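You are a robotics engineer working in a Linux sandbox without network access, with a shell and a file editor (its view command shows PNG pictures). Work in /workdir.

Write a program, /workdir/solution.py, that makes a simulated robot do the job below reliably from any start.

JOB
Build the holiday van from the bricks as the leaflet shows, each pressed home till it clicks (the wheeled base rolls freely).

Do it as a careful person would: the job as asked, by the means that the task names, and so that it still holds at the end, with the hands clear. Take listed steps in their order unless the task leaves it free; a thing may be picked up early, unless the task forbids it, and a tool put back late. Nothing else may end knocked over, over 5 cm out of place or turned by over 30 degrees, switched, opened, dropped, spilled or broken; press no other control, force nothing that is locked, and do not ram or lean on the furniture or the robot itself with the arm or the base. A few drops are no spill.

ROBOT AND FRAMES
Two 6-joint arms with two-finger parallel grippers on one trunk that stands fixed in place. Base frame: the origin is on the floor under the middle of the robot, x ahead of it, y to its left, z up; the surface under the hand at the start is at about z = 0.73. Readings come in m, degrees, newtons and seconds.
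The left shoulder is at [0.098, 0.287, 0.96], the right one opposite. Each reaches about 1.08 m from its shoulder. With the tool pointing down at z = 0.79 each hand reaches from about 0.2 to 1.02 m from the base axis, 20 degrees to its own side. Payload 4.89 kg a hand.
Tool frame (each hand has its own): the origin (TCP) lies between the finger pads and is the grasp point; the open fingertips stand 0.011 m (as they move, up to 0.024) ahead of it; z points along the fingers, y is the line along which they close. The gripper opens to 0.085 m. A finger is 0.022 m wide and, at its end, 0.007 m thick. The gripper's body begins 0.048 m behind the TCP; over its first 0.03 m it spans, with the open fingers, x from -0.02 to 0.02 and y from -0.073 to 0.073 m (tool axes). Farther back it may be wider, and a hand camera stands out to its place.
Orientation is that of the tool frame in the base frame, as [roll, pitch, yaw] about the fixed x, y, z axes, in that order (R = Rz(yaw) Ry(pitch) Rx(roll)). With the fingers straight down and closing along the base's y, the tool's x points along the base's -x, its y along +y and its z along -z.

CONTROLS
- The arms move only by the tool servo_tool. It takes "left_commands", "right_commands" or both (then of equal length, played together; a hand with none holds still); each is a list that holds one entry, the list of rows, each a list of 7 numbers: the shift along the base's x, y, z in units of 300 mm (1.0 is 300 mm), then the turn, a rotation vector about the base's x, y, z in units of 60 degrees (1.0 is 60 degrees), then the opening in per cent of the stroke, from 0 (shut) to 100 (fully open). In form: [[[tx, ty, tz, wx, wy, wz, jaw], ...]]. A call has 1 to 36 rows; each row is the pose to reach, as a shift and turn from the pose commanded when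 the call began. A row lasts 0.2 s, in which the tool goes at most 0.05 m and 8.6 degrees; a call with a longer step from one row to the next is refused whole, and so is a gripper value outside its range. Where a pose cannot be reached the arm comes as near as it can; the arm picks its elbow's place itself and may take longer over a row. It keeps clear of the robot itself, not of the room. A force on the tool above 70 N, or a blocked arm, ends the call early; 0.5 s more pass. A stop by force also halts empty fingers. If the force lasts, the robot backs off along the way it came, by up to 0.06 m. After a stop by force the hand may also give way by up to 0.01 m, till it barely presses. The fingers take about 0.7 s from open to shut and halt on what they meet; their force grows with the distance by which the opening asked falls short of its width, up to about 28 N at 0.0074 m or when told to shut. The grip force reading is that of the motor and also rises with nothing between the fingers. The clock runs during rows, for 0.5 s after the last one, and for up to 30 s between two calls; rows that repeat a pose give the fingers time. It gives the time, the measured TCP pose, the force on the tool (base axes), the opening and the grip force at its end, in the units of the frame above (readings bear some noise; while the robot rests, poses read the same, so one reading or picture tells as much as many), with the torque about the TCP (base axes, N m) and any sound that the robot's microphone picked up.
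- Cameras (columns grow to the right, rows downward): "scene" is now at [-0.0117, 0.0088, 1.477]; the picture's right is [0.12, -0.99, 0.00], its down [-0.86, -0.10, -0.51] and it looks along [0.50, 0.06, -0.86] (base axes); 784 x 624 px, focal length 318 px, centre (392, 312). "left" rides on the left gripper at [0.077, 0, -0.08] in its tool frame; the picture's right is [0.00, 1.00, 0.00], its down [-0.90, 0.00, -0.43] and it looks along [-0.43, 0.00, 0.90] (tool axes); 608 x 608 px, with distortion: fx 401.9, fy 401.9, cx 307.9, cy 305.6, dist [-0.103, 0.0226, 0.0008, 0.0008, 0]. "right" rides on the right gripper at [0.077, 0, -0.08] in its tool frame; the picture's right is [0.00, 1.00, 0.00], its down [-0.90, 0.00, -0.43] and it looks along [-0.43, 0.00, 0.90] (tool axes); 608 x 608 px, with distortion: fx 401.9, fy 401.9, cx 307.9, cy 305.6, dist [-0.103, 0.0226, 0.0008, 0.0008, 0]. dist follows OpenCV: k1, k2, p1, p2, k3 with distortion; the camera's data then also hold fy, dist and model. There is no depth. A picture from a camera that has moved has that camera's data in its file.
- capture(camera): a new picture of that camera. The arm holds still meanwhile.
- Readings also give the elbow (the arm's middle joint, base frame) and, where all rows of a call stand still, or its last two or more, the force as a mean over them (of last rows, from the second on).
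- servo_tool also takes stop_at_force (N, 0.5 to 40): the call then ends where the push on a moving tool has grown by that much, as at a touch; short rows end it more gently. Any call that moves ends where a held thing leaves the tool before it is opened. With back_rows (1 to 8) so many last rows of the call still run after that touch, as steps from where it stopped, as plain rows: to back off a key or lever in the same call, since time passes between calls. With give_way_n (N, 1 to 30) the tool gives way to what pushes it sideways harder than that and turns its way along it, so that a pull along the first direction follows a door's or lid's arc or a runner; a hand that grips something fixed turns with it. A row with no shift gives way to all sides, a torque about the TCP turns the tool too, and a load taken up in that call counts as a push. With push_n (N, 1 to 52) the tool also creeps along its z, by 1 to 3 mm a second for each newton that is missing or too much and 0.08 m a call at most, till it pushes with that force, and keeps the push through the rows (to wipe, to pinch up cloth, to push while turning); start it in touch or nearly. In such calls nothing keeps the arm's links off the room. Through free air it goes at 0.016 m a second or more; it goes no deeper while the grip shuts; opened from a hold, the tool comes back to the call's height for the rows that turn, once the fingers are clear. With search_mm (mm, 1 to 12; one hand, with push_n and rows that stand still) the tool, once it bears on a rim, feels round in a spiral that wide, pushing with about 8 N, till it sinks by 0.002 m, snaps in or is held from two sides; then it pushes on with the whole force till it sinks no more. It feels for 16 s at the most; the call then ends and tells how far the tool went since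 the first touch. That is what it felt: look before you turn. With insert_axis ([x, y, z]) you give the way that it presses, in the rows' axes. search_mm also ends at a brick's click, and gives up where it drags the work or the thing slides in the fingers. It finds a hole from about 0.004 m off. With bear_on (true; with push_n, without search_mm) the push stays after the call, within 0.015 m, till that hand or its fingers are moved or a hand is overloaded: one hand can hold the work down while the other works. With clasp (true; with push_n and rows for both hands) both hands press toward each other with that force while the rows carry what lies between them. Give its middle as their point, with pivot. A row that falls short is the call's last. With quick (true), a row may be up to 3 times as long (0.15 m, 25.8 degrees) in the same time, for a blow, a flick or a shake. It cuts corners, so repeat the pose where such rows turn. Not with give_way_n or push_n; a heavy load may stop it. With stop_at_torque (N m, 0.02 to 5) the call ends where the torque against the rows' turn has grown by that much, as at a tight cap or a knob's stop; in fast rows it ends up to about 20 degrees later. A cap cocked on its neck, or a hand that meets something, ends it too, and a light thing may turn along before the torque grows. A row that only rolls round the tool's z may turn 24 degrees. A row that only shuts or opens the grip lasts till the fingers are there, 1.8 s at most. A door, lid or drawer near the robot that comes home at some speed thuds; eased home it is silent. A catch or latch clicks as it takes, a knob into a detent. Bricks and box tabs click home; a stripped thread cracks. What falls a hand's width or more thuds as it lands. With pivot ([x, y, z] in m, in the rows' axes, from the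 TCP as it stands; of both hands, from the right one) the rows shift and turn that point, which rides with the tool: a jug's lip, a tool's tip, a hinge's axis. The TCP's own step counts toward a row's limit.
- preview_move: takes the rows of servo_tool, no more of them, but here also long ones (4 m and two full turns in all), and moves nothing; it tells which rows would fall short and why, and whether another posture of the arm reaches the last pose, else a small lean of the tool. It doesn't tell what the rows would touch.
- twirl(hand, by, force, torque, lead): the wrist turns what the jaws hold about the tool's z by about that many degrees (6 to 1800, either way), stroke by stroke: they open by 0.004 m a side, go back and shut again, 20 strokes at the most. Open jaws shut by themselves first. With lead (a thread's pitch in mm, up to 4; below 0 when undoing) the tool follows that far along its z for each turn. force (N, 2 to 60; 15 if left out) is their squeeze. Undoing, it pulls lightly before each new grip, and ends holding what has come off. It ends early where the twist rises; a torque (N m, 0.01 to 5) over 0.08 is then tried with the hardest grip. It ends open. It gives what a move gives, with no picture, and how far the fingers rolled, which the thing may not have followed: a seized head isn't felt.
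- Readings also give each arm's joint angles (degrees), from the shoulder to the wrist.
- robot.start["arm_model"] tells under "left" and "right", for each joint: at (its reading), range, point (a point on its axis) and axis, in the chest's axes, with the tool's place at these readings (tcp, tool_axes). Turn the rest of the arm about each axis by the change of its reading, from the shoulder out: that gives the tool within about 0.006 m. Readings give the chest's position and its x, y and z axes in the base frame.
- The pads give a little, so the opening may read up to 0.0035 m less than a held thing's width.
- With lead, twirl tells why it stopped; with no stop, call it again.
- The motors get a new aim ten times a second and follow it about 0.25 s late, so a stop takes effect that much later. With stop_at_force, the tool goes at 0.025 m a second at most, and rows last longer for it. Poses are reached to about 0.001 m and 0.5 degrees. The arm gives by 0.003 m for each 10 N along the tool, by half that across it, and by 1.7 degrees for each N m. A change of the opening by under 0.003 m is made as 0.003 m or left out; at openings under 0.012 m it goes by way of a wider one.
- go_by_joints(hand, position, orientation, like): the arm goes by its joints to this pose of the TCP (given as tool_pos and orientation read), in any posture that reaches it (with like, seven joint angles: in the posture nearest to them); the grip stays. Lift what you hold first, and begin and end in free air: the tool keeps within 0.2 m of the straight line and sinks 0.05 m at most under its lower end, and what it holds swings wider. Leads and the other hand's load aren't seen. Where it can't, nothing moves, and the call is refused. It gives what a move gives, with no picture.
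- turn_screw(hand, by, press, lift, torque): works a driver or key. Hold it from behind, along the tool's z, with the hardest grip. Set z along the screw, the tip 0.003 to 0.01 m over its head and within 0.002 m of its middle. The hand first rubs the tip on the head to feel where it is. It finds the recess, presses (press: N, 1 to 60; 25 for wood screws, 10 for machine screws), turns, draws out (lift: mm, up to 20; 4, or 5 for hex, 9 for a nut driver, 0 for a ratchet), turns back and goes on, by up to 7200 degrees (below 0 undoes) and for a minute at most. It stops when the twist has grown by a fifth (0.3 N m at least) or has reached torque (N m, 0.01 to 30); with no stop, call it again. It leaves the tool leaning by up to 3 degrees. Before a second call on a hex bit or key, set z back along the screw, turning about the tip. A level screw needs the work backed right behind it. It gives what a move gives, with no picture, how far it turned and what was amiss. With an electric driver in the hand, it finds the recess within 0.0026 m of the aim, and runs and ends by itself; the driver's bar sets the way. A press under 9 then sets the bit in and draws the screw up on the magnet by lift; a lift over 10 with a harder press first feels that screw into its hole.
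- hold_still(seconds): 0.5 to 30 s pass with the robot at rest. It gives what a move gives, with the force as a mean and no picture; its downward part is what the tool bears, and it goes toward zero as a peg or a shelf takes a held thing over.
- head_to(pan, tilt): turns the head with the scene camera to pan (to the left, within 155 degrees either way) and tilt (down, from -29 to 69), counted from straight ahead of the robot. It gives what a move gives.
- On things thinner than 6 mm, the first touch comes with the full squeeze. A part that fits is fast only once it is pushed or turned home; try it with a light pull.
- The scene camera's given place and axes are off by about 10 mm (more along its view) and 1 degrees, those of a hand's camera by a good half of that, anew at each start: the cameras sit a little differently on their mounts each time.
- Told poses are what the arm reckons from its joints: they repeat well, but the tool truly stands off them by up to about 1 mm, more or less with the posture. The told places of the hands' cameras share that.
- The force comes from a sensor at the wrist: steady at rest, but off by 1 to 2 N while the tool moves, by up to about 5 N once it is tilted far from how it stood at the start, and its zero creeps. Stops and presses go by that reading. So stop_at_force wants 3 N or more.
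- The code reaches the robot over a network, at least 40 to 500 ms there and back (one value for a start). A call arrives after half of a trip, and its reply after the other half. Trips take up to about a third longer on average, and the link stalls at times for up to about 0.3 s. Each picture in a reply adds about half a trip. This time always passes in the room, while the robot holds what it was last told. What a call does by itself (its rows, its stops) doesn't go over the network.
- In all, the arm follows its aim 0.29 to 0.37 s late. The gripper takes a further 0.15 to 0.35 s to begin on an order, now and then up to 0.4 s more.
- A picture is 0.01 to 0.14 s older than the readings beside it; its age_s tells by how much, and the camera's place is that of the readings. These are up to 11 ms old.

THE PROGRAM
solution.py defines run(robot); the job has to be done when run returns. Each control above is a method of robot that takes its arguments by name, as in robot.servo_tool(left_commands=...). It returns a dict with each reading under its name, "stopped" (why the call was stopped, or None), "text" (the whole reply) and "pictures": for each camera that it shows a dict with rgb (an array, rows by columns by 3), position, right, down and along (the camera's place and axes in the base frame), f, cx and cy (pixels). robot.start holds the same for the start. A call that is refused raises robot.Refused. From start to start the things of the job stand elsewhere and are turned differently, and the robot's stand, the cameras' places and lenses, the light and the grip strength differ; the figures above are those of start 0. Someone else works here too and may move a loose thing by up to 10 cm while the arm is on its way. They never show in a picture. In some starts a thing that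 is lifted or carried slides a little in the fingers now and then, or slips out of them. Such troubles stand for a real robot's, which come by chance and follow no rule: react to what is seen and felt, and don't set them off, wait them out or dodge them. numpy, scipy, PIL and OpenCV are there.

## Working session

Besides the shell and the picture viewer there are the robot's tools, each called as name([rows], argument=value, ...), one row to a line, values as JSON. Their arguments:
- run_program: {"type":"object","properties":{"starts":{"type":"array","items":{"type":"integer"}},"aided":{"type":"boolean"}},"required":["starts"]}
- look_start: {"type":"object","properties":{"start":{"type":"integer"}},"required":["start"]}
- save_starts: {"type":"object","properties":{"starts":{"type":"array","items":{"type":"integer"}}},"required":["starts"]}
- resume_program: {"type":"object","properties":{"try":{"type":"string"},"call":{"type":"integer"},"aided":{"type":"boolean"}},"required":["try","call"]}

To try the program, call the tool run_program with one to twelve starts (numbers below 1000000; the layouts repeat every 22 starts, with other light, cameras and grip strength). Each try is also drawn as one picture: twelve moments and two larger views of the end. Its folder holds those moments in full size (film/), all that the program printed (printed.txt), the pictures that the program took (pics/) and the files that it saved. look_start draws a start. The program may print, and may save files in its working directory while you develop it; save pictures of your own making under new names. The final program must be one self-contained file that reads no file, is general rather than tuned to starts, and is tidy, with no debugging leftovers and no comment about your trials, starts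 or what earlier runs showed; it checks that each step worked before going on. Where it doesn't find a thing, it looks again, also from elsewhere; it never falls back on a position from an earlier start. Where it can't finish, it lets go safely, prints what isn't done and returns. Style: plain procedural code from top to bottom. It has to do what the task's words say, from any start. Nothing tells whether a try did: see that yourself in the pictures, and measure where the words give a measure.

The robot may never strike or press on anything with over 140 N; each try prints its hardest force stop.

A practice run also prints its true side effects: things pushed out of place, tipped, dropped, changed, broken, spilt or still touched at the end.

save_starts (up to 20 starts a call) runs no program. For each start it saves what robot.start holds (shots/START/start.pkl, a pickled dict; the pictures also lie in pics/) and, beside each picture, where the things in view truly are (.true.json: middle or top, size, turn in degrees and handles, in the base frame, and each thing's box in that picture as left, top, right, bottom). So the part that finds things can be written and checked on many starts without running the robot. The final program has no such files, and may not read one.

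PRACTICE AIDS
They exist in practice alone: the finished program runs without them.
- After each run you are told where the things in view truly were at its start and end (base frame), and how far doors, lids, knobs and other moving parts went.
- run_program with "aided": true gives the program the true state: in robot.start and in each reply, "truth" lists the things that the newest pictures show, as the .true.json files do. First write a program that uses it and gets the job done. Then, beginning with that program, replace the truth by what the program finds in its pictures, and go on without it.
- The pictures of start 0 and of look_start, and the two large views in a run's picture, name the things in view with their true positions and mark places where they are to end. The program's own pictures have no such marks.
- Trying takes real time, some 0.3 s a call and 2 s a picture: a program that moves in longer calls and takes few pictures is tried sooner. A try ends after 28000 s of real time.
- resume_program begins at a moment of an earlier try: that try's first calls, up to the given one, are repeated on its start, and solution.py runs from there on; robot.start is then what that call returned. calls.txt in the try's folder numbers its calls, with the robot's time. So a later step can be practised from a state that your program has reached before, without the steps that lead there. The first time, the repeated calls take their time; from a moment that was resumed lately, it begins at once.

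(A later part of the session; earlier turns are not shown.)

```bash
cd /workdir && cat src/f_task.py
```

```text
# ---------------------------------------------------------------- looking

def look(job, hand):
    reply = job["robot"].capture(camera=hand)
    listen(job, reply)
    view = make_view(reply["pictures"][hand], tool_pose(job, hand), job["now"][hand + "_opening"], job["fixes"][hand])
    if job["held"] is not None:
        view["hiding"].append(carry(view["tool"] @ job["held"]["grip"], 1.2 * MODELS[job["held"]["kind"]]["corners"]))
    return view


def look_from(job, hand, point, distance, yaw, lean=(0, 0, 0)):
    """A view of the point from about that pose, or None if the hand can't get there."""
    pose = viewpoint(job, hand, point, distance, yaw, lean)
    if pose is None:
        return None
    take_turn(job, hand)
    travel(job, hand, raised(job, hand, pose))
    return look(job, hand)


def see_board(job):
    """Finds the board with the head's camera, turning the head till it stands out."""
    found = []
    for head in (None, (0, 55), (25, 50), (-25, 50), (0, 38)):
        if head is not None:
            job["now"] = job["robot"].head_to(pan=head[0], tilt=head[1])
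        found.append(find_board([make_view(job["robot"].capture(camera="scene")["pictures"]["scene"])]))
        if found[-1][1] > 0.6:
            break
    job["board"], score = max(found, key=lambda one: one[1])
    return score > 0.45


def survey_views(job, round_):
    """Views that cover the board; later rounds look from other places."""
    across, yaw = ((-0.1, 0), (0.03, 0), (-0.05, 90), (-0.12, -70))[round_ % 4]
    for hand, along in (("left", 0.31), ("left", 0.1), ("right", -0.1), ("right", -0.31)):
        turned = heading(job["board"]) - yaw * np.sign(along)
        view = look_from(job, hand, carry(job["board"], (across, along, 0)), 0.29, turned)
        if view is not None:
            yield view


def track_van(job, view, radius=3 * MM, depth=3 * MM, blockers=(), spins=LEVEL):
    """Fits the van near where it was; the studs repeat, so the places one stud off are tried as well."""
    found = locate(view, MODELS["van"], job["van"]["pose"], radius, depth, blockers, spins)
    if found["support"] < 0.5 and radius < PITCH / 3:
        return track_van(job, view, PITCH / 2, depth, blockers, spins)
    hops = [fit([view], MODELS["van"], found["pose"] @ frame(None, PITCH * np.array(hop)), blockers=blockers, spins=spins)
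            for hop in ((1, 0, 0), (-1, 0, 0), (0, 1, 0), (0, -1, 0))]
    second, found = sorted([found] + hops, key=lambda one: one["support"])[-2:]
    if found["support"] < np.clip(second["support"] + 0.1, 0.38, 0.5) or angle(found["pose"][:3, 2], UP) > 4:
        return False
    job["van"] = dict(found, kind="van", pose=found["pose"] if spins is FREE else upright(found["pose"]))
    return True


def seek_van(job, hand):
    """Looks for the van from high up, round its last place first and then all over the board."""
    places = [] if job["van"] is None else [job["van"]["pose"][:3, 3]]
    places += list(carry(job["board"], [(x, y, 0) for x in (-0.03, 0.08) for y in (0.1, -0.12, 0.28, -0.28)]))
    for place, yaw in itertools.product(places, (0, 90)):
        view = look_from(job, hand, place, 0.27, heading(job["board"]) + yaw)
        found = [] if view is None else detect(view, job["board"], ["van"], 0.1)
        if found:
            before, job["van"] = job["van"], found[0]
            if track_van(job, view):
                return True
            job["van"] = before
    return False


def calibrate(job, hand):
    """Works out how the hand's camera sits on its mount, from views of the base."""
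    corners, ahead = MODELS["van"]["corners"], heading(job["board"])
    views, poses = [], []
    for yaw, lean in ((0, (0, 0, 0)), (0, (0, -22, 0)), (0, (22, 0, 0)), (0, (-22, 0, 0)), (75, (0, 0, 0)), (-75, (0, 0, 0))):
        centre = middle_of(job["van"])
        view = look_from(job, hand, centre, 0.08, ahead + yaw, job["board"][:3, :3] @ np.radians(lean))
        before = job["van"]
        if view is not None and track_van(job, view, 7.8 * MM, 12 * MM, spins=FREE):
            views.append(view)
            poses.append(job["van"]["pose"])
            job["van"] = before if len(views) > 1 else job["van"]
    if len(views) < 4:
        return False
    seen = [carry(inverse(view["camera"]) @ pose, corners) for view, pose in zip(views, poses)]

    def guess(x):
        return nudged(np.eye(4), x[:6], np.zeros(3)), nudged(poses[0], x[6:], poses[0][:3, 3])

    def misses(x):
        fix, base = guess(x)
        gaps = [carry(view["told"] @ fix, points) - carry(base, corners) for view, points in zip(views, seen)]
        return np.r_[np.ravel(gaps), 0.02 * x[:6], 0.3 * (base[2, 3] - BOARD_Z)] / MM

    best = least_squares(misses, np.zeros(12), x_scale=MM)
    if np.sqrt(np.mean(best.fun ** 2)) > 0.6:
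        return False
    job["fixes"][hand], base = guess(best.x)
    job["van"] = dict(job["van"], pose=upright(base))
    return True


def loose_kinds(job):
    return sorted({kind for _, kind, *_ in LEAFLET[len(job["built"]):]})


def gap_between(part, place):
    return np.linalg.norm((middle_of(part) - place)[:2])


def at_van(job, part):
    """Whether a loose part lies on the van or right beside it."""
    points = carry(inverse(job["van"]["pose"]) @ part["pose"], MODELS[part["kind"]]["skin"])
    return (np.abs(points[:, :2]) < MODELS["van"]["high"][:2] + 2 * MM).all(1).any()


def note_parts(job, found, sure):
    """Takes new sightings into the list of loose parts; only a sure one ousts an older one."""
    for part in found:
        same = [old for old in job["parts"] if gap_between(old, middle_of(part)) < 0.02]
        if sure(part, same) or not same:
            job["parts"] = [old for old in job["parts"] if all(old is not one for one in same)] + [part]


def survey(job, round_):
    """Lists the loose parts anew."""
    views = list(survey_views(job, round_))
    if round_ == 0:
        board = refine_board(views, find_board(views)[0])["pose"]
        job["board"] = frame(board[:3, :3], (*board[:2, 3], BOARD_Z))
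    job["parts"] = []
    for view in views:
        known = [job["van"]] + [part for part in job["parts"] if part["shown"] > 0.95 and part["support"] > 0.65]
        found = detect(view, job["board"], loose_kinds(job), 0.12 if round_ else 0.06, known)
        note_parts(job, found, lambda part, same: all(part["rating"] > old["rating"] for old in same))


def still_there(job, view, part, depth):
    """The part in a list, if its edges show about where it was, whatever glare makes of its colour; else an empty list."""
    van = [moved_solids(MODELS["van"]["bodies"], job["van"]["pose"])]
    again = dict(part, **locate(view, MODELS[part["kind"]], part["pose"], 4 * MM, depth, van))
    return [again] if again["support"] > 0.52 else []


def inspect(job, hand, part, yaw):
    """Looks at a part and its neighbours from close by; gives it as it is now, or None if it is gone."""
    place = middle_of(part)
    view = look_from(job, hand, place, 0.085, yaw)
    if view is None:
        return None
    if gap_between(job["van"], place) < 0.15:
        track_van(job, view)
    job["parts"] = [old for old in job["parts"] if old is not part]
    found = still_there(job, view, part, 3 * MM) if at_van(job, part) else []
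    if found:
        job["parts"] += found
        return found[0]
    found = detect(view, job["board"], loose_kinds(job), 0.12, [job["van"]], place, 0.1)
    if all(gap_between(one, place) > (0.07 if one["kind"] == part["kind"] else 0.025) for one in found):
        found += still_there(job, view, part, 6 * MM)
    central = [one for one in found if gap_between(one, place) < np.interp(one["shown"], (0.55, 0.6, 0.89, 0.9), (0, 0.025, 0.025, 0.085))]
    for one in central:
        free = fit([view], MODELS[one["kind"]], one["pose"])
        if free["support"] > one["support"] + 0.03:
            one.update(free)
        if angle(one["pose"][:3, 2], UP) < 3 and abs(one["pose"][2, 3] - BOARD_Z) < 3 * MM:
            one["pose"] = shifted(upright(one["pose"]), 0.7 * (BOARD_Z - one["pose"][2, 3]) * UP)
    note_parts(job, found, lambda one, same: any(one is other for other in central))
    return next((one for one in central if gap_between(one, place) < 0.025), None)


def count_of(job, kind):
    return sum(part["kind"] == kind for part in job["parts"])


def missing_kinds(job):
    """The kinds of which fewer loose parts are known than the leaflet still needs."""
    needed = [kind for _, kind, *_ in LEAFLET[len(job["built"]):]]
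    return [kind for kind in loose_kinds(job) if count_of(job, kind) < needed.count(kind)]


def search_round(job, kind, place):
    """Looks for a part that has gone missing at this place, from several sides; whether it was found."""
    count = count_of(job, kind)
    near_van = gap_between(job["van"], place) < 0.13
    centre = middle_of(job["van"]) if near_van else np.r_[place[:2], BOARD_Z]
    for distance, yaw in ((0.12, 0), (0.12, 120), (0.12, -120), (0.2, 60), (0.2, -60)):
        hand = hands_for(job, centre)[0]
        job["jaws"][hand] = STROKE
        view = look_from(job, hand, centre, distance, bearing(job, hand, centre) + yaw)
        if view is None:
            continue
        stray = near_van and track_van(job, view) and detect_stray(view, job["board"], job["van"]["pose"], kind, job["parts"])
        found = [stray] if stray else []
        note_parts(job, found + detect(view, job["board"], loose_kinds(job), 0.15, [job["van"]] + found, centre, 0.22),
                   lambda part, same: False)
        if count_of(job, kind) > count:
            return True
    return False


def see_held(job, view, steady=False):
    """Fits the held part anew, as it may have slid between the pads or turned about their line.

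    Close to the van too few of its edges show to tell its distance. There it is
    held steady: if that fits at all, it has only slid along the fingers.
    """
    held, tool = job["held"], view["tool"]
    model, pose = MODELS[held["kind"]], tool @ held["grip"]
    spins = [tool[:3, 1]] + [pose[:3, 2]] * (held["kind"] == "green")
    van = [moved_solids(MODELS["van"]["bodies"], job["van"]["pose"])]
    best = first = locate(view, model, pose, 3 * MM, 3 * MM, van, spins)
    for degrees in (0, 10, -10, 22, -22, 38, -38) if first["support"] < 0.56 else ():
        swung = nudged(pose, np.r_[0, 0, 0, np.radians(degrees) * tool[:3, 1]], carry(pose, model["middle"]))
        other = locate(view, model, swung, 9 * MM, 9 * MM, van, spins)
        centred = abs(carry(inverse(tool) @ other["pose"], model["middle"])[1]) < 1.5 * MM
        if centred and other["support"] > max(best["support"], first["support"] + 0.08):
            best = other
    if best["support"] < 0.45:
        return False
    if steady:
        kept = fit([view], model, pose, blockers=van, spins=spins, shifts=tool[:3, 1:3].T)
        best = kept if kept["support"] > best["support"] - 0.14 else best
    held["grip"] = inverse(tool) @ best["pose"]
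    return True


# ---------------------------------------------------------------- handling the parts

def still_held(job):
    held = job["held"]
    return abs(job["now"][held["hand"] + "_opening"] - held["width"]) < 4 * MM


def grasp(job, plan):
    """Takes the part as planned; False if the fingers met something or shut on nothing."""
    hand, tool, part = plan["hand"], plan["tool"], plan["part"]
    job["jaws"][hand] = plan["opening"]
    if travel(job, hand, backed(tool, APPROACH)):
        if follow(job, hand, [tool], 4 * MM, stop_at_force=6):
            job["held"] = {"hand": hand, "kind": part["kind"], "grip": plan["grip"], "width": plan["width"]}
            set_jaws(job, hand, plan["width"] - SQUEEZE)
            if still_held(job):
                job["parts"] = [other for other in job["parts"] if other is not part]
                return True
            job["held"] = None
            set_jaws(job, hand, plan["opening"])
        follow(job, hand, [backed(tool, APPROACH)])
    job["spent"].append(tool)
    return False


def unload(job, hand):
    """Takes the force off without moving the tool."""
    if job["now"][hand + "_wrist_force"][2] > 3:
        follow(job, hand, [tool_pose(job, hand)], 3 * MM, loaded=True)


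def release(job):
    """Opens the fingers and backs the hand off; gives the part as it was left."""
    held, job["held"] = job["held"], None
    hand, tool = held["hand"], tool_pose(job, held["hand"])
    unload(job, hand)
    set_jaws(job, hand, held["width"] + 12 * MM)
    follow(job, hand, [backed(tool, APPROACH)], 0.02)
    return {"kind": held["kind"], "pose": tool @ held["grip"], "shown": 0.0, "support": 0.0, "rating": 0.0}


def note_loss(job):
    """The part has left the fingers; it will be looked for below them."""
    held, job["held"] = job["held"], None
    print("The", held["kind"], "slipped out of the fingers.")
    job["lost"].append((held["kind"], tool_pose(job, held["hand"])[:3, 3]))


def set_down(job, down):
    """Carries the held part to the tool pose down, lowers it till it touches and lets go."""
    held = job["held"]
    hand, wanted = held["hand"], down @ held["grip"]
    travel(job, hand, raised(job, hand, down))
    if still_held(job) and see_held(job, look(job, hand)):
        again = wanted @ inverse(held["grip"])
        points = carry(again, gripper_points(held["width"]))
        down = again if floor_room(job, points) > 0 and reaches(job, hand, again) else down
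    down = shifted(down, UP * (BOARD_Z - lowest(held["kind"], down @ held["grip"])))
    room = max(floor_room(job, carry(down, gripper_points(held["width"]))), MM)
    if still_held(job) and follow(job, hand, [shifted(down, 4 * MM * UP)], 4 * MM, stop_at_force=5):
        follow(job, hand, [shifted(down, -room * UP)], 0.8 * MM, stop_at_force=3)
    if not still_held(job):
        note_loss(job)
    elif tool_pose(job, hand)[2, 3] > down[2, 3] + 8 * MM and len(job["blocked"]) < 4:
        job["blocked"].append(wanted[None, :3, 3])
        put_back(job)
    else:
        job["parts"].append(release(job))


def put_back(job):
    """Sets the held part down on a free spot, the way it hangs in the fingers or upright."""
    held = job["held"]
    hand, tool = held["hand"], tool_pose(job, held["hand"])
    part = {"kind": held["kind"], "pose": tool @ held["grip"]}
    spots = free_spots(job, part, hand, HANDS)
    rest = np.eye(3) if angle(held["grip"][:3, 2], -UP) < 40 else part["pose"][:3, :3]
    down = plan_setting_down(job, part, hand, inverse(held["grip"]), rest, held["width"], spots)
    if down is None:
        down = frame(tool[:3, :3], spots[0] if spots else job["board"][:3, 3])
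    set_down(job, down)


def drag_clear(job, part):
    """Drags a part that the fingers can't get round into the open; the van may roll along if it is near."""
    plan = plan_dragging(job, part)
    if plan is None:
        return
    hand, start, end = plan
    take_turn(job, hand)
    job["jaws"][hand] = 0
    if travel(job, hand, backed(start, APPROACH)):
< truncated lines 325-326 >
...           if not follow(job, hand, [backed(start, -8 * MM)], 0.8 * MM, stop_at_force=3):
                press(job, hand, 4)
                follow(job, hand, [shifted(job["aims"][hand], end[:3, 3] - start[:3, 3])], 5 * MM, stop_at_force=10)
                part["pose"] = shifted(part["pose"], (tool_pose(job, hand) - start)[:3, 3] * (1, 1, 0))
        follow(job, hand, [backed(tool_pose(job, hand), APPROACH)], 0.02)
    job["jaws"][hand] = STROKE
    if gap_between(job["van"], start[:3, 3]) < 0.13:
        seek_van(job, hand)


def clicked(job):
    return job["clicks"] > 0


def surely_home(job):
    """Whether the part at hand has clicked; once something has been heard to pop, a click may be that of another part."""
    return clicked(job) and not job["popped"]


def side_rises(job, kind, seat):
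    """How high the van's parts rise right behind the seat and right ahead of it."""
    rises = [0.0, 0.0]
    for other, place in job["built"]:
        dx, dy, dz = place[:3, 3] - seat[:3, 3]
        long, wide = (np.add(KINDS[kind][:2], KINDS[other][:2])) * PITCH / 2
        if abs(abs(dx) - long) < MM and abs(dy) < wide - MM:
            rises[int(dx > 0)] = max(rises[int(dx > 0)], dz + KINDS[other][2])
    return rises


def aim(job, seat, offset):
    """The tool's pose that puts the held part at this offset from its seat."""
    return job["van"]["pose"] @ shifted(seat, offset) @ inverse(job["held"]["grip"])


def over_seat(job, seat):
    """Where the held part is, from its seat."""
    held = job["held"]
    return (inverse(job["van"]["pose"] @ seat) @ tool_pose(job, held["hand"]) @ held["grip"])[:3, 3]


def measure(job, steady):
    """Finds the held part and the van in one picture; gives what is amiss, if anything."""
    held = job["held"]
    if not still_held(job):
        return "it slipped out"
    view = look(job, held["hand"])
    if not see_held(job, view, steady) or angle(held["grip"][:3, 2], -UP) > 10:
        return "it sits askew in the fingers"
    load = moved_solids(MODELS[held["kind"]]["solids"], view["tool"] @ held["grip"])
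    return None if track_van(job, view, blockers=[load]) else "the van has moved"


def line_up(job, seat, offset):
    """Moves the held part to the offset from its seat, again while the readings show it off to a side."""
    for enough in np.linspace(0.28, 0.5, 8) * MM:
        going = follow(job, job["held"]["hand"], [aim(job, seat, offset)], 3 * MM)
        if not going or np.linalg.norm((over_seat(job, seat) - offset)[:2]) < enough:
            break


def lower(job, hand, depth, stride, **options):
    return follow(job, hand, [shifted(job["aims"][hand], -depth * UP)], stride, **options)


def press(job, hand, force, gap=0.0):
    """Goes down by the gap and on till the arm's give makes about that force, which drops as the part sinks.

    The arm gives at a slant, so the aim goes at that slant too; else the push
    would tip a thin part and roll the van.
    """
    felt, touch = np.array(job["now"][hand + "_wrist_force"]), shifted(job["aims"][hand], -gap * UP)
    more = np.r_[-0.7 * felt[:2] * (felt[2] > 6), max(force - felt[2], 2)]
    follow(job, hand, [touch, shifted(touch, -give(job, hand, more))], 1.4 * MM, loaded=True)


def bring_over(job, seat, rises):
    """Carries the held part down to just over the studs or its lower neighbour; gives what is amiss, if anything."""
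    hand = job["held"]["hand"]
    offset = np.array([1.5 * MM * np.sign(round(rises[0] - rises[1], 4)), 0, max(STUD, min(rises)) + HOVER])
    travel(job, hand, raised(job, hand, aim(job, seat, offset + 0.015 * UP)))
    amiss = measure(job, False)
    if amiss is None:
        goal = aim(job, seat, offset)
        follow(job, hand, [shifted(goal, UP * (tool_pose(job, hand)[2, 3] - goal[2, 3]))])
        follow(job, hand, [goal], 4 * MM, stop_at_force=5)
        if tool_pose(job, hand)[2, 3] > goal[2, 3] + 4 * MM:
            return "something is in its way"
    return amiss


def comes_free(job):
    """Lifts the held part a little; whether the van stays behind. If it doesn't, the part is lowered again."""
    held, van = job["held"], job["van"]
    hand, before = held["hand"], tool_pose(job, held["hand"])
    follow(job, hand, [shifted(before, 0.014 * UP)], 4 * MM)
    view = look(job, hand)
    load = moved_solids(MODELS[held["kind"]]["solids"], view["tool"] @ held["grip"])
    if not still_held(job) or track_van(job, view, blockers=[load]) and job["van"]["pose"][2, 3] < BOARD_Z + 3 * MM:
        return True
    job["van"] = van
    follow(job, hand, [shifted(before, -3 * MM * UP)], 2 * MM, stop_at_force=5)
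    return False


def put_on(job, seat):
    """Gets the held part onto its studs and presses as hard as the grip bears; gives what is amiss, if anything.

    A part that rides on the studs' rims can sit nearly as low as one that has
    caught. So one that doesn't sink is lifted a little: if it stays low, it has caught.
    """
    held = job["held"]
    hand, rises = held["hand"], side_rises(job, held["kind"], seat)
    amiss = bring_over(job, seat, rises)
    nudges = 0.45 * MM * np.array([(0, 0), (0, 0), (1, 0), (-1, 0), (0, 1), (0, -1), (2, 0), (-2, 0), (0, 0)])
    misses, force, pressed, caught, job["clicks"] = 0, 0, False, False, min(job["clicks"], 0)
    while amiss is None and not clicked(job):
        amiss = measure(job, True)
        if force and still_held(job):
            amiss = None
        if amiss or clicked(job):
            break
        height = over_seat(job, seat)[2]
        rim = min(rises) if STUD < min(rises) < height + 2 * MM else STUD
        spent = force > 35 or force > 20 and job["now"][hand + "_wrist_force"][2] < force - 8
        caught = caught or height < (SUNK if force else CAUGHT)
        if spent and caught:
            break
        if not spent and (caught or height < CAUGHT):
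            force = max(force, 16) + 7
            press(job, hand, force)
        elif force or height < rim + 0.3 * HOVER and misses < len(nudges):
            misses, force = misses + 1, 0
            follow(job, hand, [shifted(tool_pose(job, hand), max(rim + HOVER - height, MM) * UP)], 3 * MM)
        elif misses >= len(nudges):
            amiss = "it doesn't go onto its studs"
        else:
            line_up(job, seat, np.r_[nudges[misses], rim + HOVER])
            if rim > STUD:
                lower(job, hand, over_seat(job, seat)[2] - STUD - HOVER, 2 * MM, stop_at_force=5)
                if over_seat(job, seat)[2] > rim - 3 * MM:
                    misses += 1
                    lower(job, hand, -HOVER, 3 * MM)
            elif still_held(job):
                force = 16
                press(job, hand, force, over_seat(job, seat)[2] - 2.7 * MM)
        pressed = pressed or force > 0
    unload(job, hand)
    if clicked(job) or amiss and pressed and still_held(job) and not comes_free(job):
        return None
    return amiss


def push_home(job, hand, kind, seat):
    """Presses a part that has caught on its studs with the shut fingertips; whether it clicks or lies on its seat."""
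    place = (-0.06 * seat[0, 3], 0, MODELS[kind]["high"][2] + tip_reach(0))
    home = max((job["van"]["pose"] @ seat @ frame(hanging(facing), place) for facing in (0, 180)),
               key=lambda pose: pose[:3, 0] @ tool_pose(job, hand)[:3, 0])
    set_jaws(job, hand, 0)
    if follow(job, hand, [backed(home, 0.02), backed(home, CAUGHT + 2 * MM)], 4 * MM, stop_at_force=6):
        for force in (18, 28, 38, 46, 54):
            if not surely_home(job) and tool_pose(job, hand)[2, 3] > home[2, 3] - 3 * MM:
                press(job, hand, force)
    height = tool_pose(job, hand)[2, 3] - home[2, 3]
    unload(job, hand)
    follow(job, hand, [backed(home, 0.035)], 0.01)
    set_jaws(job, hand, 0.07)
    return surely_home(job) or abs(height) < 1.4 * MM


def check_seat(job, hand, kind, seat):
    """How the part just let go sits: its pose relative to its seat, or None if it isn't seen."""
    view = look(job, hand)
    guess = job["van"]["pose"] @ seat
    if not track_van(job, view, blockers=[moved_solids(MODELS[kind]["solids"], guess)]):
        return None
    van = moved_solids(MODELS["van"]["bodies"], job["van"]["pose"])
    found = locate(view, MODELS[kind], job["van"]["pose"] @ shifted(seat, MM * UP), 3 * MM, 3 * MM, [van])
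    return inverse(job["van"]["pose"] @ seat) @ found["pose"] if found["support"] > 0.5 else None


def next_part(job, kind, tried):
    """The part to see to next: one that lies on the van, else the handiest of this kind; or None."""
    def trouble(part):
        return (angle(part["pose"][:3, 2], UP) + 100 * gap_between(part, middle_of(job["van"])) +
                40 * sum(gap_between(part, place) < 0.02 for place in tried))

    strays = [part for part in job["parts"] if middle_of(part)[2] > BOARD_Z + DECK and at_van(job, part)]
    return min(strays or [part for part in job["parts"] if part["kind"] == kind], key=trouble, default=None)


def fetch(job, kind, seat):
    """Gets a part of this kind into a hand, held so that it can be pressed on."""
    rounds, turns = itertools.count(1), itertools.cycle((0, 0, 70, -70, 130, -130))
    aside, tried = next(turns), []
    for _ in range(30):
        while job["lost"]:
            search_round(job, *job["lost"].pop())
        part = next_part(job, kind, tried)
        if part is None:
            round_ = next(rounds)
            if round_ > 4:
                return False
            survey(job, round_)
            if next_part(job, kind, tried) is None:
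                search_round(job, kind, middle_of(job["van"]))
            continue
        tried.append(middle_of(part))
        plan = plan_for(job, part, kind, seat)
        target = plan["part"] if plan else part
        hand = plan["hand"] if plan else hands_for(job, middle_of(part))[len(tried) % 3 == 0]
        ahead = bearing(job, hand, middle_of(target))
        seen = inspect(job, hand, target, lean_and_yaw(plan["tool"], ahead)[1] + aside if plan else ahead + aside)
        aside = next(turns) if seen is None or plan is None else 0
        if seen is None and at_van(job, target):
            job["lost"].append((target["kind"], middle_of(target)))
        if seen is None or seen["kind"] != target["kind"]:
            continue
        for _ in range(12):
            plan = plan_for(job, seen, kind, seat) if target is part else plan_tidying(job, seen, HANDS)
            apt = plan is not None and plan["hand"] == hand and plan["part"] is seen
            if not apt or all(gets_to(job, hand, pose) for pose in (plan["tool"], plan["down"]) if pose is not None):
                break
        if plan is None and sum(gap_between(seen, place) < 0.02 for place in tried) % 2 == 0:
            drag_clear(job, seen)
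        if not apt or not grasp(job, plan):
            continue
        if plan["down"] is None:
            return True
        job["spent"].append(plan["tool"])
        set_down(job, plan["down"])
    return False


def finish(job, hand, kind, seat):
    """Checks the part that the fingers have left at its seat and pushes it home if need be; whether it is on.

    A click between two calls goes unheard. So a part counts as home without
    one, too, if it lies on its seat and three hard pushes bring no click.
    """
    for _ in range(3):
        sits = check_seat(job, hand, kind, seat)
        if surely_home(job):
            return True
        if not clicked(job) and sits is not None and np.abs(sits[:2, 3]).max() > 3.5 * MM:
            return False
        seated = push_home(job, hand, kind, seat)
        if seated and clicked(job):
            break
    return seated


def build(job, kind, seat):
    """Puts one part of the leaflet on the van."""
    for _ in range(8):
        if job["held"] is None and not fetch(job, kind, seat):
            return False
        hand = job["held"]["hand"]
        amiss = put_on(job, seat)
        if amiss is None:
            release(job)
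            if finish(job, hand, kind, seat):
                MODELS["van"] = joined(MODELS["van"], kind, seat)
                job["built"].append((kind, seat))
                return True
            job["lost"].append((kind, middle_of(job["van"])))
        elif not still_held(job):
            note_loss(job)
        elif amiss == "the van has moved":
            if not seek_van(job, hand):
                return False
        else:
            print("The %s isn't on yet: %s." % (kind, amiss))
            put_back(job)
            if amiss == "something is in its way":
                job["lost"] += [(other, middle_of(job["van"])) for other in missing_kinds(job)]
    return False


def prepare(job):
    """Finds the board and the base, checks the cameras and lists the parts; gives what is amiss, if anything."""
    for hand in HANDS:
        park(job, hand)
    if not see_board(job):
        return "the board wasn't found"
    for hand in HANDS:
        for attempt in range(4):
            if (job["van"] is not None and attempt == 0 or seek_van(job, hand)) and calibrate(job, hand):
                break
        else:
            return "the base wasn't found"
    if job["van"]["pose"][:3, 0] @ job["board"][:3, 1] > 0:  # both ends are alike; the leaflet has the front to the right
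        job["van"]["pose"] = job["van"]["pose"] @ frame(turn("z", 180))
    survey(job, 0)
    return None


def new_job(robot):
    """All that the program keeps count of."""
    start = robot.start
    MODELS["van"] = build_model("van")
    job = {"robot": robot, "now": start, "arms": start["arm_model"],
           "chest": frame(np.transpose(start["chest axes"]), start["chest position"]),
           "jaws": dict.fromkeys(HANDS, STROKE), "fixes": dict.fromkeys(HANDS), "barred": {hand: [] for hand in HANDS},
           "board": None, "van": None, "held": None, "clicks": 0, "popped": False,
           "parts": [], "built": [], "lost": [], "spent": [], "blocked": []}
    job["aims"] = {hand: tool_pose(job, hand) for hand in HANDS}
    job["parked"] = {hand: np.vstack(arm_links(job, hand, joint_angles(job, hand, frame(DOWN, PARKS[hand])))) for hand in HANDS}
    return job


def build_van(job):
    """Goes through the leaflet; gives what is amiss, if anything."""
    amiss = prepare(job)
    for step, kind, ahead, left, height in LEAFLET:
        if amiss is None and not build(job, kind, frame(None, (ahead * PITCH, left * PITCH, DECK + height))):
            amiss = "the %s of step %d and all after it aren't on" % (kind, step)
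    return amiss


def run(robot):
    job = new_job(robot)
    try:
        amiss = build_van(job)
    except robot.Refused as refusal:
        amiss = "a move was refused (%s) with %d of %d parts on" % (refusal, len(job["built"]), len(LEAFLET))
    print("The van is built." if amiss is None else "Not done: %s." % amiss)
    if job["held"] is not None:
        put_back(job)
    for hand in HANDS:
        park(job, hand)
```

```bash
cd /workdir && cat t52.py lg.sh st.py; python t52.py 031 | head -60
```

```text
# per run: how each part got home
import re,glob,sys,numpy as np
tot=dict(parts=0,noclick=0,push=0,pop=0,looks=0); lat=[]; roll=[]
for d in sorted(sum([glob.glob('runs/%s_*'%p) for p in sys.argv[1:]],[])):
    L=open(d+'/log.txt').read(); parts=re.split(r'#### BUILD (\d+)',L); out=[]
    for i in range(1,len(parts),2):
        s=parts[i+1]; c=len(re.findall('click',s)); p=len(re.findall('> push_home',s)); pop=len(re.findall(r'heard.*pop',s)); m=len(re.findall('= measure',s))
        Fs=[eval(x) for l in s.split('\n') if 'click' in l for x in re.findall(r'F (\[[^\]]*\])',l)]
        out.append('%d%s%s%s'%(m,'p'*p,'!' if c==0 else 'c'*(c-1),'POP'*pop))
        tot['parts']+=1; tot['noclick']+=c==0; tot['push']+=p; tot['pop']+=pop; tot['looks']+=m
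    F=np.array([eval(x) for x in re.findall(r'F (\[[^\]]*\])',L)]); H=F[F[:,2]>15]; lat+=list(np.linalg.norm(H[:,:2],axis=1)/H[:,2])
    print(d[5:],' '.join(out),'| maxF %.0f'%F[:,2].max())
print(tot,'side/axial %.2f +- %.2f, 95%%: %.2f'%(np.mean(lat),np.std(lat),np.percentile(lat,95)))
#!/bin/bash
# lg.sh run : short log (no plain moves / looks)
grep -v "look \|see_held True\|track_van True\|= detect\|> inspect\|> fetch\|< fetch True\|> grasp\|< grasp True" runs/$1/log.txt | awk '!/^ *[0-9]+ +[0-9]+ +\. / || /STOP|heard|short by/' | cut -c6-${2:-170} | sed 's/  */ /g'
import sys,re,glob
# compact history of every put_on
for run in sys.argv[1:]:
  for d in sorted(glob.glob('runs/%s*'%run)):
    print(d); cur=None; F=0; n=0
    for l in open(d+'/log.txt'):
        if 'BUILD ' in l and '####' in l: name=' '.join(l.split()[-2:])
        if '> put_on' in l: cur=[]; n=0
        if cur is None: continue
        m=re.search(r'\. ([lr]) .*F \[([-\d.]+), ([-\d.]+), ([-\d.]+)\]',l)
        if m:
            F=float(m.group(4)); hand=m.group(1); n+=1
            if 'heard' in l: cur.append('%s@%.0f'%(l.split('heard')[1].strip(': \n')[:12],F))
            if 'STOP' in l: cur.append('STOP')
        m=re.search(r'= measure (.*?) ?\[([-\d.]+) ([-\d.]+) ([-\d.]+)',l)
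        if m:
            if float(m.group(4))<50 or m.group(1)!='None': cur.append('%s(%s %s|%s%s)'%('' if m.group(1)=='None' else m.group(1)[:8],m.group(2),m.group(3),m.group(4),' F%.0f'%F if F>4 else '')+('x%d'%n if n>2 else '')); 
            n=0
        if '> push_home' in l: cur.append('PUSH')
        m=re.search(r'check_seat (.*)',l)
        if m: cur.append('seat'+m.group(1).strip())
        if ('####' in l or '> fetch' in l or 'END' in l or '> put_back' in l) and cur is not None:
            print('  ',last,hand,' '.join(cur)[:int(__import__('os').environ.get('W',330))]); cur=None
        last=name
031_start186 4 4 4 4 6ppp! 4 3 4 3 7p 5 3 3 53p | maxF 54
031_start192 4 3 8ppp! 4 3 4 3 3 9p 5p 6p 3 2 3 | maxF 55
031_start220 4 3 3 4 3 6 3 3 4 6p 6p 2 3 3 | maxF 32
031_start221 4 4 3 4 3 5 4 3 4 6pppPOP 5p 4p 2p 3p | maxF 54
031_start222 3 4 4 4 3 3 3 3 5 10p 6p 3 2 3 | maxF 45
031_start223 5 4 3 3 5p 4 3 4 5 9p 6p 2 3 3 | maxF 36
031_start224 4 4 6 3 3 4 3 3 4 6p 5 3 4 4 | maxF 35
031_start225 3 4 4 4 2 4 3 3 3 9p 6p 11p 4 3 | maxF 36
031_start226 4 4 4 4 6 3 5 3 4 6p 5p 4 3 2 | maxF 33
031_start227 4 4 4 3 4 11ppp! 7 3 4 6p 5 2 2 3 | maxF 54
031_start228 4 3 5 6p 3 5 5 3 3 7p 6p 3 3 3 | maxF 39
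031_start229 4 3 4 3 3 4 4 3 5 6p 6p 3 3 2 | maxF 36
{'parts': 168, 'noclick': 3, 'push': 40, 'pop': 1, 'looks': 739} side/axial 0.05 +- 0.04, 95%: 0.12
```

```bash
cd /workdir && cat src/d_motion.py; cat devtail.py
```

```text
# ---------------------------------------------------------------- moving the arms

def tool_pose(job, hand):
    now = job["now"]
    return frame(Rotation.from_euler("xyz", now[hand + "_orientation"], degrees=True).as_matrix(), now[hand + "_tool_pos"])


def arm_chain(job, hand, angles):
    """The tool's pose and the joints' places and axes at these joint angles."""
    arm, move = job["arms"][hand], job["chest"]
    places, axes = [], []
    for at, point, axis, value in zip(arm["at"], arm["point"], arm["axis"], angles):
        places.append(carry(move, point))
        axes.append(move[:3, :3] @ axis)
        spin = turn(axis, value - at)
        move = move @ frame(spin, point - spin @ point)
    return move @ frame(np.transpose(arm["tool_axes"]), arm["tcp"]), np.array(places), np.array(axes)


def give(job, hand, force):
    """How far the hanging tool yields to this force."""
    tool, places, axes = arm_chain(job, hand, job["now"][hand + "_joint angles"])
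    levers = np.cross(axes, tool[:3, 3] - places)
    return TOOL_GIVE * force + (JOINT_GIVE * (levers @ force)) @ levers


def shoulder(job, hand):
    return carry(job["chest"], job["arms"][hand]["point"][0])


def bearing(job, hand, point):
    """The direction in which the point lies from the hand's shoulder."""
    way = point - shoulder(job, hand)
    return np.degrees(np.arctan2(way[1], way[0]))


def lean_and_yaw(pose, about=0.0):
    """A tool's orientation as a lean (rotation vector) after a yaw within a half turn of about."""
    lean = least_turn(-UP, pose[:3, 2])
    return rotvec(lean), about + (heading(lean.T @ pose[:3, :3] @ DOWN) - about + 180) % 360 - 180


def hanging(yaw, lean=(0, 0, 0)):
    return cv2.Rodrigues(np.array(lean, float))[0] @ turn("z", yaw) @ DOWN


def sense(job, hand):
    """Which way the arm's first and last joints count; one arm mirrors the other."""
    return np.sign(job["arms"][hand]["axis"][0][2])


def joint_angles(job, hand, pose):
    """The joint angles that put the tool at the pose, elbow up, or None."""
    arm, way = job["arms"][hand], sense(job, hand)
    angles, (low, high) = np.array(arm["at"], float), np.transpose(arm["range"])
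    swing = bearing(job, hand, pose[:3, 3] - 0.24 * pose[:3, 2]) - bearing(job, hand, carry(job["chest"], arm["tcp"]))
    angles[0] += way * swing
    angles[6] = angles[0] - way * lean_and_yaw(pose, way * angles[0])[1]
    for _ in range(20):
        tool, places, axes = arm_chain(job, hand, angles)
        miss = np.r_[pose[:3, 3] - tool[:3, 3], 0.3 * rotvec(pose[:3, :3] @ tool[:3, :3].T)]
        if np.linalg.norm(miss) < MM:
            return angles if ((angles >= low + 3) & (angles <= high - 3) | (low == high)).all() else None
        slopes = np.c_[np.cross(axes, tool[:3, 3] - places), 0.3 * axes]
        step = np.degrees(slopes @ np.linalg.solve(slopes.T @ slopes + 1e-4 * np.eye(6), miss))
        angles += step * min(1, 25 / np.abs(step).max())
        angles[3] = max(angles[3], 5)
    return None


def arm_links(job, hand, angles):
    """Points along each of the arm's links: mount, shoulder, upper arm, forearm, two of the wrist, hand."""
    tool, places, _ = arm_chain(job, hand, angles)
    joints = np.r_[[places[0] - 0.15 * UP], places[[0, 1, 3, 4, 5, 6]], [tool[:3, 3]]]
    return np.linspace(joints[:-1], joints[1:], 8, axis=1)


def wrist_and_camera(pose):
    return carry(pose, [(0, 0, -0.242), (0.085, 0, -0.1)])


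def apart(a, b):
    """How far the wrist or the camera moves between two poses of the tool."""
    return np.linalg.norm(wrist_and_camera(a) - wrist_and_camera(b), axis=1).max()


def reaches(job, hand, pose, bend=22):
    """Whether the arm gets there with the elbow bent and its links clear of all things and of the other arm.

    The wrist has to stay about over the board: a wall stands close to its right
    end, and a chest of drawers behind its left end.
    """
    if any(apart(pose, barred) < 0.04 for barred in job["barred"][hand]):
        return False
    angles = joint_angles(job, hand, pose)
    if angles is None or angles[3] < bend or not 20 < angles[5] < 160:
        return False
    links = arm_links(job, hand, angles)
    outer = np.r_[links[4:6, 0], wrist_and_camera(pose)]
    x, y, z = carry(inverse(job["board"]), outer).T
    inside = (x < 0.2) & (y > -0.525) & (y < 0.61) & (x + y < 0.7) & ((x < 0.11) | (y < 0.37) | (z > 0.29))
    high = z[:3] > 0.045 + np.array([clear_height(job, place) for place in outer[:3]]) - BOARD_Z
    return inside.all() and high.all() and cdist(np.vstack(links[3:]), job["parked"][HANDS[hand == "left"]]).min() > 0.18


def clear_height(job, place):
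    """The height from which on nothing on the board is in the way near this place."""
    height = BOARD_Z + 0.065
    if job["van"] is None:
        return height + 0.06
    gap = np.linalg.norm((place - job["van"]["pose"][:3, 3])[:2])
    return max(height, np.interp(gap, (0.22, 0.3), (BOARD_Z + MODELS["van"]["high"][2] + 0.018, height)))


def raised(job, hand, pose):
    """The pose, lifted till the gripper and its load are clear of all things."""
    points = gripper_points(job["now"][hand + "_opening"])
    if job["held"] is not None and job["held"]["hand"] == hand:
        points = np.r_[points, carry(job["held"]["grip"], MODELS[job["held"]["kind"]]["corners"])]
    return shifted(pose, UP * max(0, clear_height(job, pose[:3, 3]) - carry(pose, points)[:, 2].min()))


def listen(job, reply):
    """Counts the clicks of parts that go home, less the pops of parts that come loose."""
    for line in reply.get("text", "").splitlines():
        if line.startswith("heard"):
            job["clicks"] += line.count("click") - line.count("pop")
            job["popped"] |= "pop" in line


def commands(job, hand, poses, start):
    """The rows that run the tool through the poses, counted from the pose start."""
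    steps = np.array([step_between(start, pose) for pose in poses]) / np.repeat([0.3, np.radians(60)], 3)
    jaws = float(np.clip(100 * job["jaws"][hand] / STROKE, 0, 100))
    return {hand + "_commands": [[step + [jaws] for step in steps.tolist()]]}


def servo(job, hand, poses, start, **options):
    """One call that runs the tool through the poses; False if it was stopped."""
    job["now"] = job["robot"].servo_tool(**commands(job, hand, poses, start), **options)
    listen(job, job["now"])
    return not job["now"]["stopped"]


def follow(job, hand, poses, stride=0.04, loaded=False, **options):
    """Moves the tool straight from pose to pose; False if it was stopped or fell well short on the way.

    The tool stands a little off the arm's aim, anew after each move, and far off it
    when loaded. So the aim is kept count of, and only drawn toward the readings.
    """
    path = [job["aims"][hand]]
    for pose in poses:
        last = path[-1]
        step = step_between(last, pose)
        count = int(np.ceil(max(np.linalg.norm(step[:3]) / stride, np.degrees(np.linalg.norm(step[3:])) / 7.1) - 1e-4))
        path += [nudged(last, step * (i + 1) / count, last[:3, 3]) for i in range(count)]
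    path.append(path[-1])
    going = True
    while going and len(path) > 1:
        turned = [np.degrees(np.linalg.norm(step_between(path[0], pose)[3:])) for pose in path[:37]]
        end = next((i for i, degrees in enumerate(turned) if degrees > 115), len(turned) - 1)
        going = servo(job, hand, path[1:end + 1], path[0], **options)
        path = path[end:]
        miss = step_between(path[0], tool_pose(job, hand))
        going = going and (loaded or np.linalg.norm(miss[:3]) < 0.01 and np.linalg.norm(miss[3:]) < np.radians(6))
    share = 0 if going and loaded else 0.4 if going and np.linalg.norm(miss[:3]) < 1.5 * MM else 1
    job["aims"][hand] = nudged(path[0], share * miss, path[0][:3, 3])
    return going


def way_to(job, hand, goal):
    """The poses by which the tool goes up, over the things on the board and down to the goal."""
    start, angles = tool_pose(job, hand), job["now"][hand + "_joint angles"]
    aim = joint_angles(job, hand, goal)
    lean0, yaw0 = lean_and_yaw(start, sense(job, hand) * (angles[0] - angles[6]))
    lean1, yaw1 = lean_and_yaw(goal, bearing(job, hand, goal[:3, 3]) if aim is None else sense(job, hand) * (aim[0] - aim[6]))
    count = 1 + int(max(np.linalg.norm(goal[:3, 3] - start[:3, 3]) / 0.035,
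                        (abs(yaw1 - yaw0) + np.degrees(np.linalg.norm(lean1 - lean0))) / 7))
    return [raised(job, hand, frame(hanging(yaw0 + share * (yaw1 - yaw0), lean0 + share * (lean1 - lean0)),
                                    start[:3, 3] + share * (goal[:3, 3] - start[:3, 3])))
            for share in np.linspace(0, 1, count + 1)] + [goal]


def gets_to(job, hand, goal):
    """Asks the robot whether the tool gets to the goal and a little lower; if not, the goal is barred from then on."""
    way = way_to(job, hand, goal)
    poses = way[:-1][::1 + len(way) // 24] + [goal, shifted(goal, -4 * MM * UP)]
    preview = job["robot"].preview_move(**commands(job, hand, poses, job["aims"][hand]))
    listen(job, preview)
    if "fall short" in preview["text"]:
        job["barred"][hand].append(goal)
    return "fall short" not in preview["text"]


def travel(job, hand, goal, detour=True):
    """Moves the tool to the goal; one near which the arm is blocked or falls short is barred from then on."""
    way = way_to(job, hand, goal)
    follow(job, hand, way)
    here, stopped = tool_pose(job, hand), job["now"]["stopped"]
    gaps = [apart(here, pose) for pose in way]
    if stopped:
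        if "blocked" in stopped:
            follow(job, hand, way[:max(np.argmin(gaps), 1)][:-3:-1])
            job["barred"][hand] += [goal] if gaps[-1] < gaps[0] else []
        return False
    if gaps[-1] > 0.06 and detour:
        outward = 0.06 * unit((here[:3, 3] - shoulder(job, hand)) * (1, 1, 0))
        clear = frame(least_turn(here[:3, 2], -UP) @ here[:3, :3], here[:3, 3] + outward)
        follow(job, hand, way_to(job, hand, raised(job, hand, clear)))
        return not job["now"]["stopped"] and travel(job, hand, goal, False)
    if 1.5 * MM < np.linalg.norm(here[:3, 3] - goal[:3, 3]) < 0.03:
        follow(job, hand, [goal])
    miss = step_between(tool_pose(job, hand), goal)
    if np.linalg.norm(miss[:3]) > 3 * MM or np.linalg.norm(miss[3:]) > np.radians(3):
        job["barred"][hand].append(goal)
        return False
    return True


def set_jaws(job, hand, opening):
    """Opens or shuts the fingers on the spot."""
    job["jaws"][hand] = opening
    follow(job, hand, [], loaded=True)


def park(job, hand):
    goal = frame(DOWN, PARKS[hand])
    if np.linalg.norm(tool_pose(job, hand)[:3, 3] - PARKS[hand]) > 0.02:
        travel(job, hand, goal)


def take_turn(job, hand):
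    """Gets the other hand out of this one's way."""
    park(job, HANDS[hand == "left"])


def viewpoint(job, hand, point, distance, yaw, lean=(0, 0, 0)):
    """A pose that aims the tool at the point, leaning to or from the shoulder as far as the reach asks, or None."""
    home = unit((shoulder(job, hand) - point) * (1, 1, 0))
    for extra in sorted(range(-30, 35, 5), key=abs):
        rotation = turn(np.cross(UP, home), extra) @ hanging(yaw, lean)
        pose = frame(rotation, point - distance * rotation[:, 2])
        if reaches(job, hand, pose):
            return pose
    return None


# ======== dev harness
import time as _t, pickle as _pk, traceback as _tb, os as _os
np.set_printoptions(precision=2, suppress=True, linewidth=200)
_L = open('log.txt', 'a'); _T0 = _t.time(); _depth = [0]; _J = {}; _calls = [0]; _views = []
def _log(*a):
    print('%4d %3d ' % (_t.time() - _T0, _calls[0]) + ' ' * _depth[0], *a, file=_L, flush=True)
def _p(pose): return '[%.1f %.1f %.1f y%.1f t%.1f]' % (*(pose[:3, 3] * 1000), heading(pose), min(angle(pose[:3, 2], UP), 999))
def _s(x):
    if isinstance(x, np.ndarray): return _p(x) if x.shape == (4, 4) else str(np.round(x * 1000, 1))
    if isinstance(x, dict):
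        if 'robot' in x: return ''
        if 'rgb' in x: return 'view%d' % x.get('n', -1)
        if 'tool' in x and 'part' in x: return '<%s %s tool%s w%.0f/%.0f %s>' % (x['hand'], x['part']['kind'], _p(x['tool']), x['width'] * 1e3, x['opening'] * 1e3, 'BUILD' if x['down'] is None else 'down' + _p(x['down']) + _p(x['down'] @ x['grip']))
        if 'pose' in x: return '%s%s s%.2f/%.2f r%.0f' % (x.get('kind', ''), _p(x['pose']), x.get('support', 0), x.get('shown', 0), x.get('rating', 0))
        return 'dict'
    if isinstance(x, (list, tuple)): return '(' + ', '.join(_s(i) for i in x) + ')'
    if isinstance(x, float): return '%.4g' % x
    return str(x)
def _wrap(name, after=None, enter=True):
    f = globals()[name]
    def g(*a, **k):
        if enter: _log('>', name, _s([x for x in a if not (isinstance(x, dict) and 'robot' in x)]))
        _depth[0] += 1
        try: r = f(*a, **k)
        finally: _depth[0] -= 1
        if not enter or r is not None or after: _log('<' if enter else '=', name, _s(r), after(*a) if after else '')
        return r
    globals()[name] = g
_servo0, _look0, _build0 = servo, look, build
def servo(job, hand, poses, start, **o):
    ok = _servo0(job, hand, poses, start, **o); _calls[0] += 1; r = job['now']
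    heard = [l for l in r['text'].split('\n') if 'heard' in l]
    tool = tool_pose(job, hand); err = (tool[:3, 3] - poses[-1][:3, 3]) * 1000 if np.any(start != np.eye(4)) else ''
    heard += [l[:200].split('can:')[-1] for l in r['text'].split('\n') if 'out of reach' in l]
    _log('.', hand[0], len(poses), o or '', _p(tool), err, 'F', r[hand + '_wrist_force'], 'w%.1f' % (r[hand + '_opening'] * 1000), 't%.0f' % r['time_s'], *heard, ('STOP ' + str(r['stopped'])) if r['stopped'] else '')
    return ok
_listen0 = listen
def listen(job, reply):
    if 'time_s' not in reply or 'pictures' in reply and 'left_opening' not in reply:
        if len(_views) == 3 or 'heard' in reply.get('text', ''): _log('CAPTURE heard?', list(reply), reply.get('text', '')[:300].replace('\n', '|'))
    _listen0(job, reply)
def look(job, hand):
    v = _look0(job, hand); _calls[0] += 1 + (not _views); v['n'] = len(_views); _views.append(1)
    _pk.dump(dict({k: v[k] for k in v if k not in ('dx', 'dy', 'light', 'rgb', 'valid')}, rgb=v['rgb'].astype(np.uint8), job={k: job[k] for k in job if k not in ('robot', 'now')}, now={k: x for k, x in job['now'].items() if k != 'pictures'}), open('view%03d.pkl' % v['n'], 'wb'))
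    _log('look', hand, 'view%d' % v['n']); return v
def build(job, kind, seat):
    _pk.dump(({k: job[k] for k in job if k not in ('robot', 'now')}, MODELS['van']), open('state%02d.pkl' % len(job['built']), 'wb'))
    _log('#### BUILD', len(job['built']), kind); _J['job'] = job; _J['seat'] = seat
    if len(job['built']) >= _LIMIT: return False
    return _build0(job, kind, seat)
for _n in ('see_board', 'seek_van', 'inspect', 'grasp', 'set_down', 'put_back', 'put_on', 'push_home', 'note_loss', 'drag_clear', 'fetch', 'search_round'): _wrap(_n)
_wrap('calibrate', lambda job, hand: '' if job['fixes'][hand] is None else _p(job['fixes'][hand]) + _p(job['van']['pose']))
_wrap('survey', lambda job, r: _p(job['board']) + ' n=%d\n     ' % len(job['parts']) + '\n     '.join(_s(p) for p in job['parts']))
_wrap('track_van', lambda job, *a: _s(job['van']), False)
_wrap('measure', lambda job, s: _p(inverse(job['van']['pose'] @ _J['seat']) @ tool_pose(job, job['held']['hand']) @ job['held']['grip']), False)
_wrap('see_held', lambda job, *a: _p(job['held']['grip']), False)
for _n in ('plan_dragging', 'gets_to', 'plan_for', 'detect', 'check_seat', 'detect_stray'): _wrap(_n, None, False)
_run0 = run
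def run(robot):
    try: _run0(robot)
    except Exception: _log(_tb.format_exc()); print(_tb.format_exc()[-600:])
    _log('END'); print('built', len(_J['job']['built']) if _J else 0, end=' '); import resource; print('real %.0f s, %d calls, cpu %.0f s, %d MB' % (_t.time() - _T0, _calls[0], _t.process_time(), resource.getrusage(0).ru_maxrss / 1024))
```

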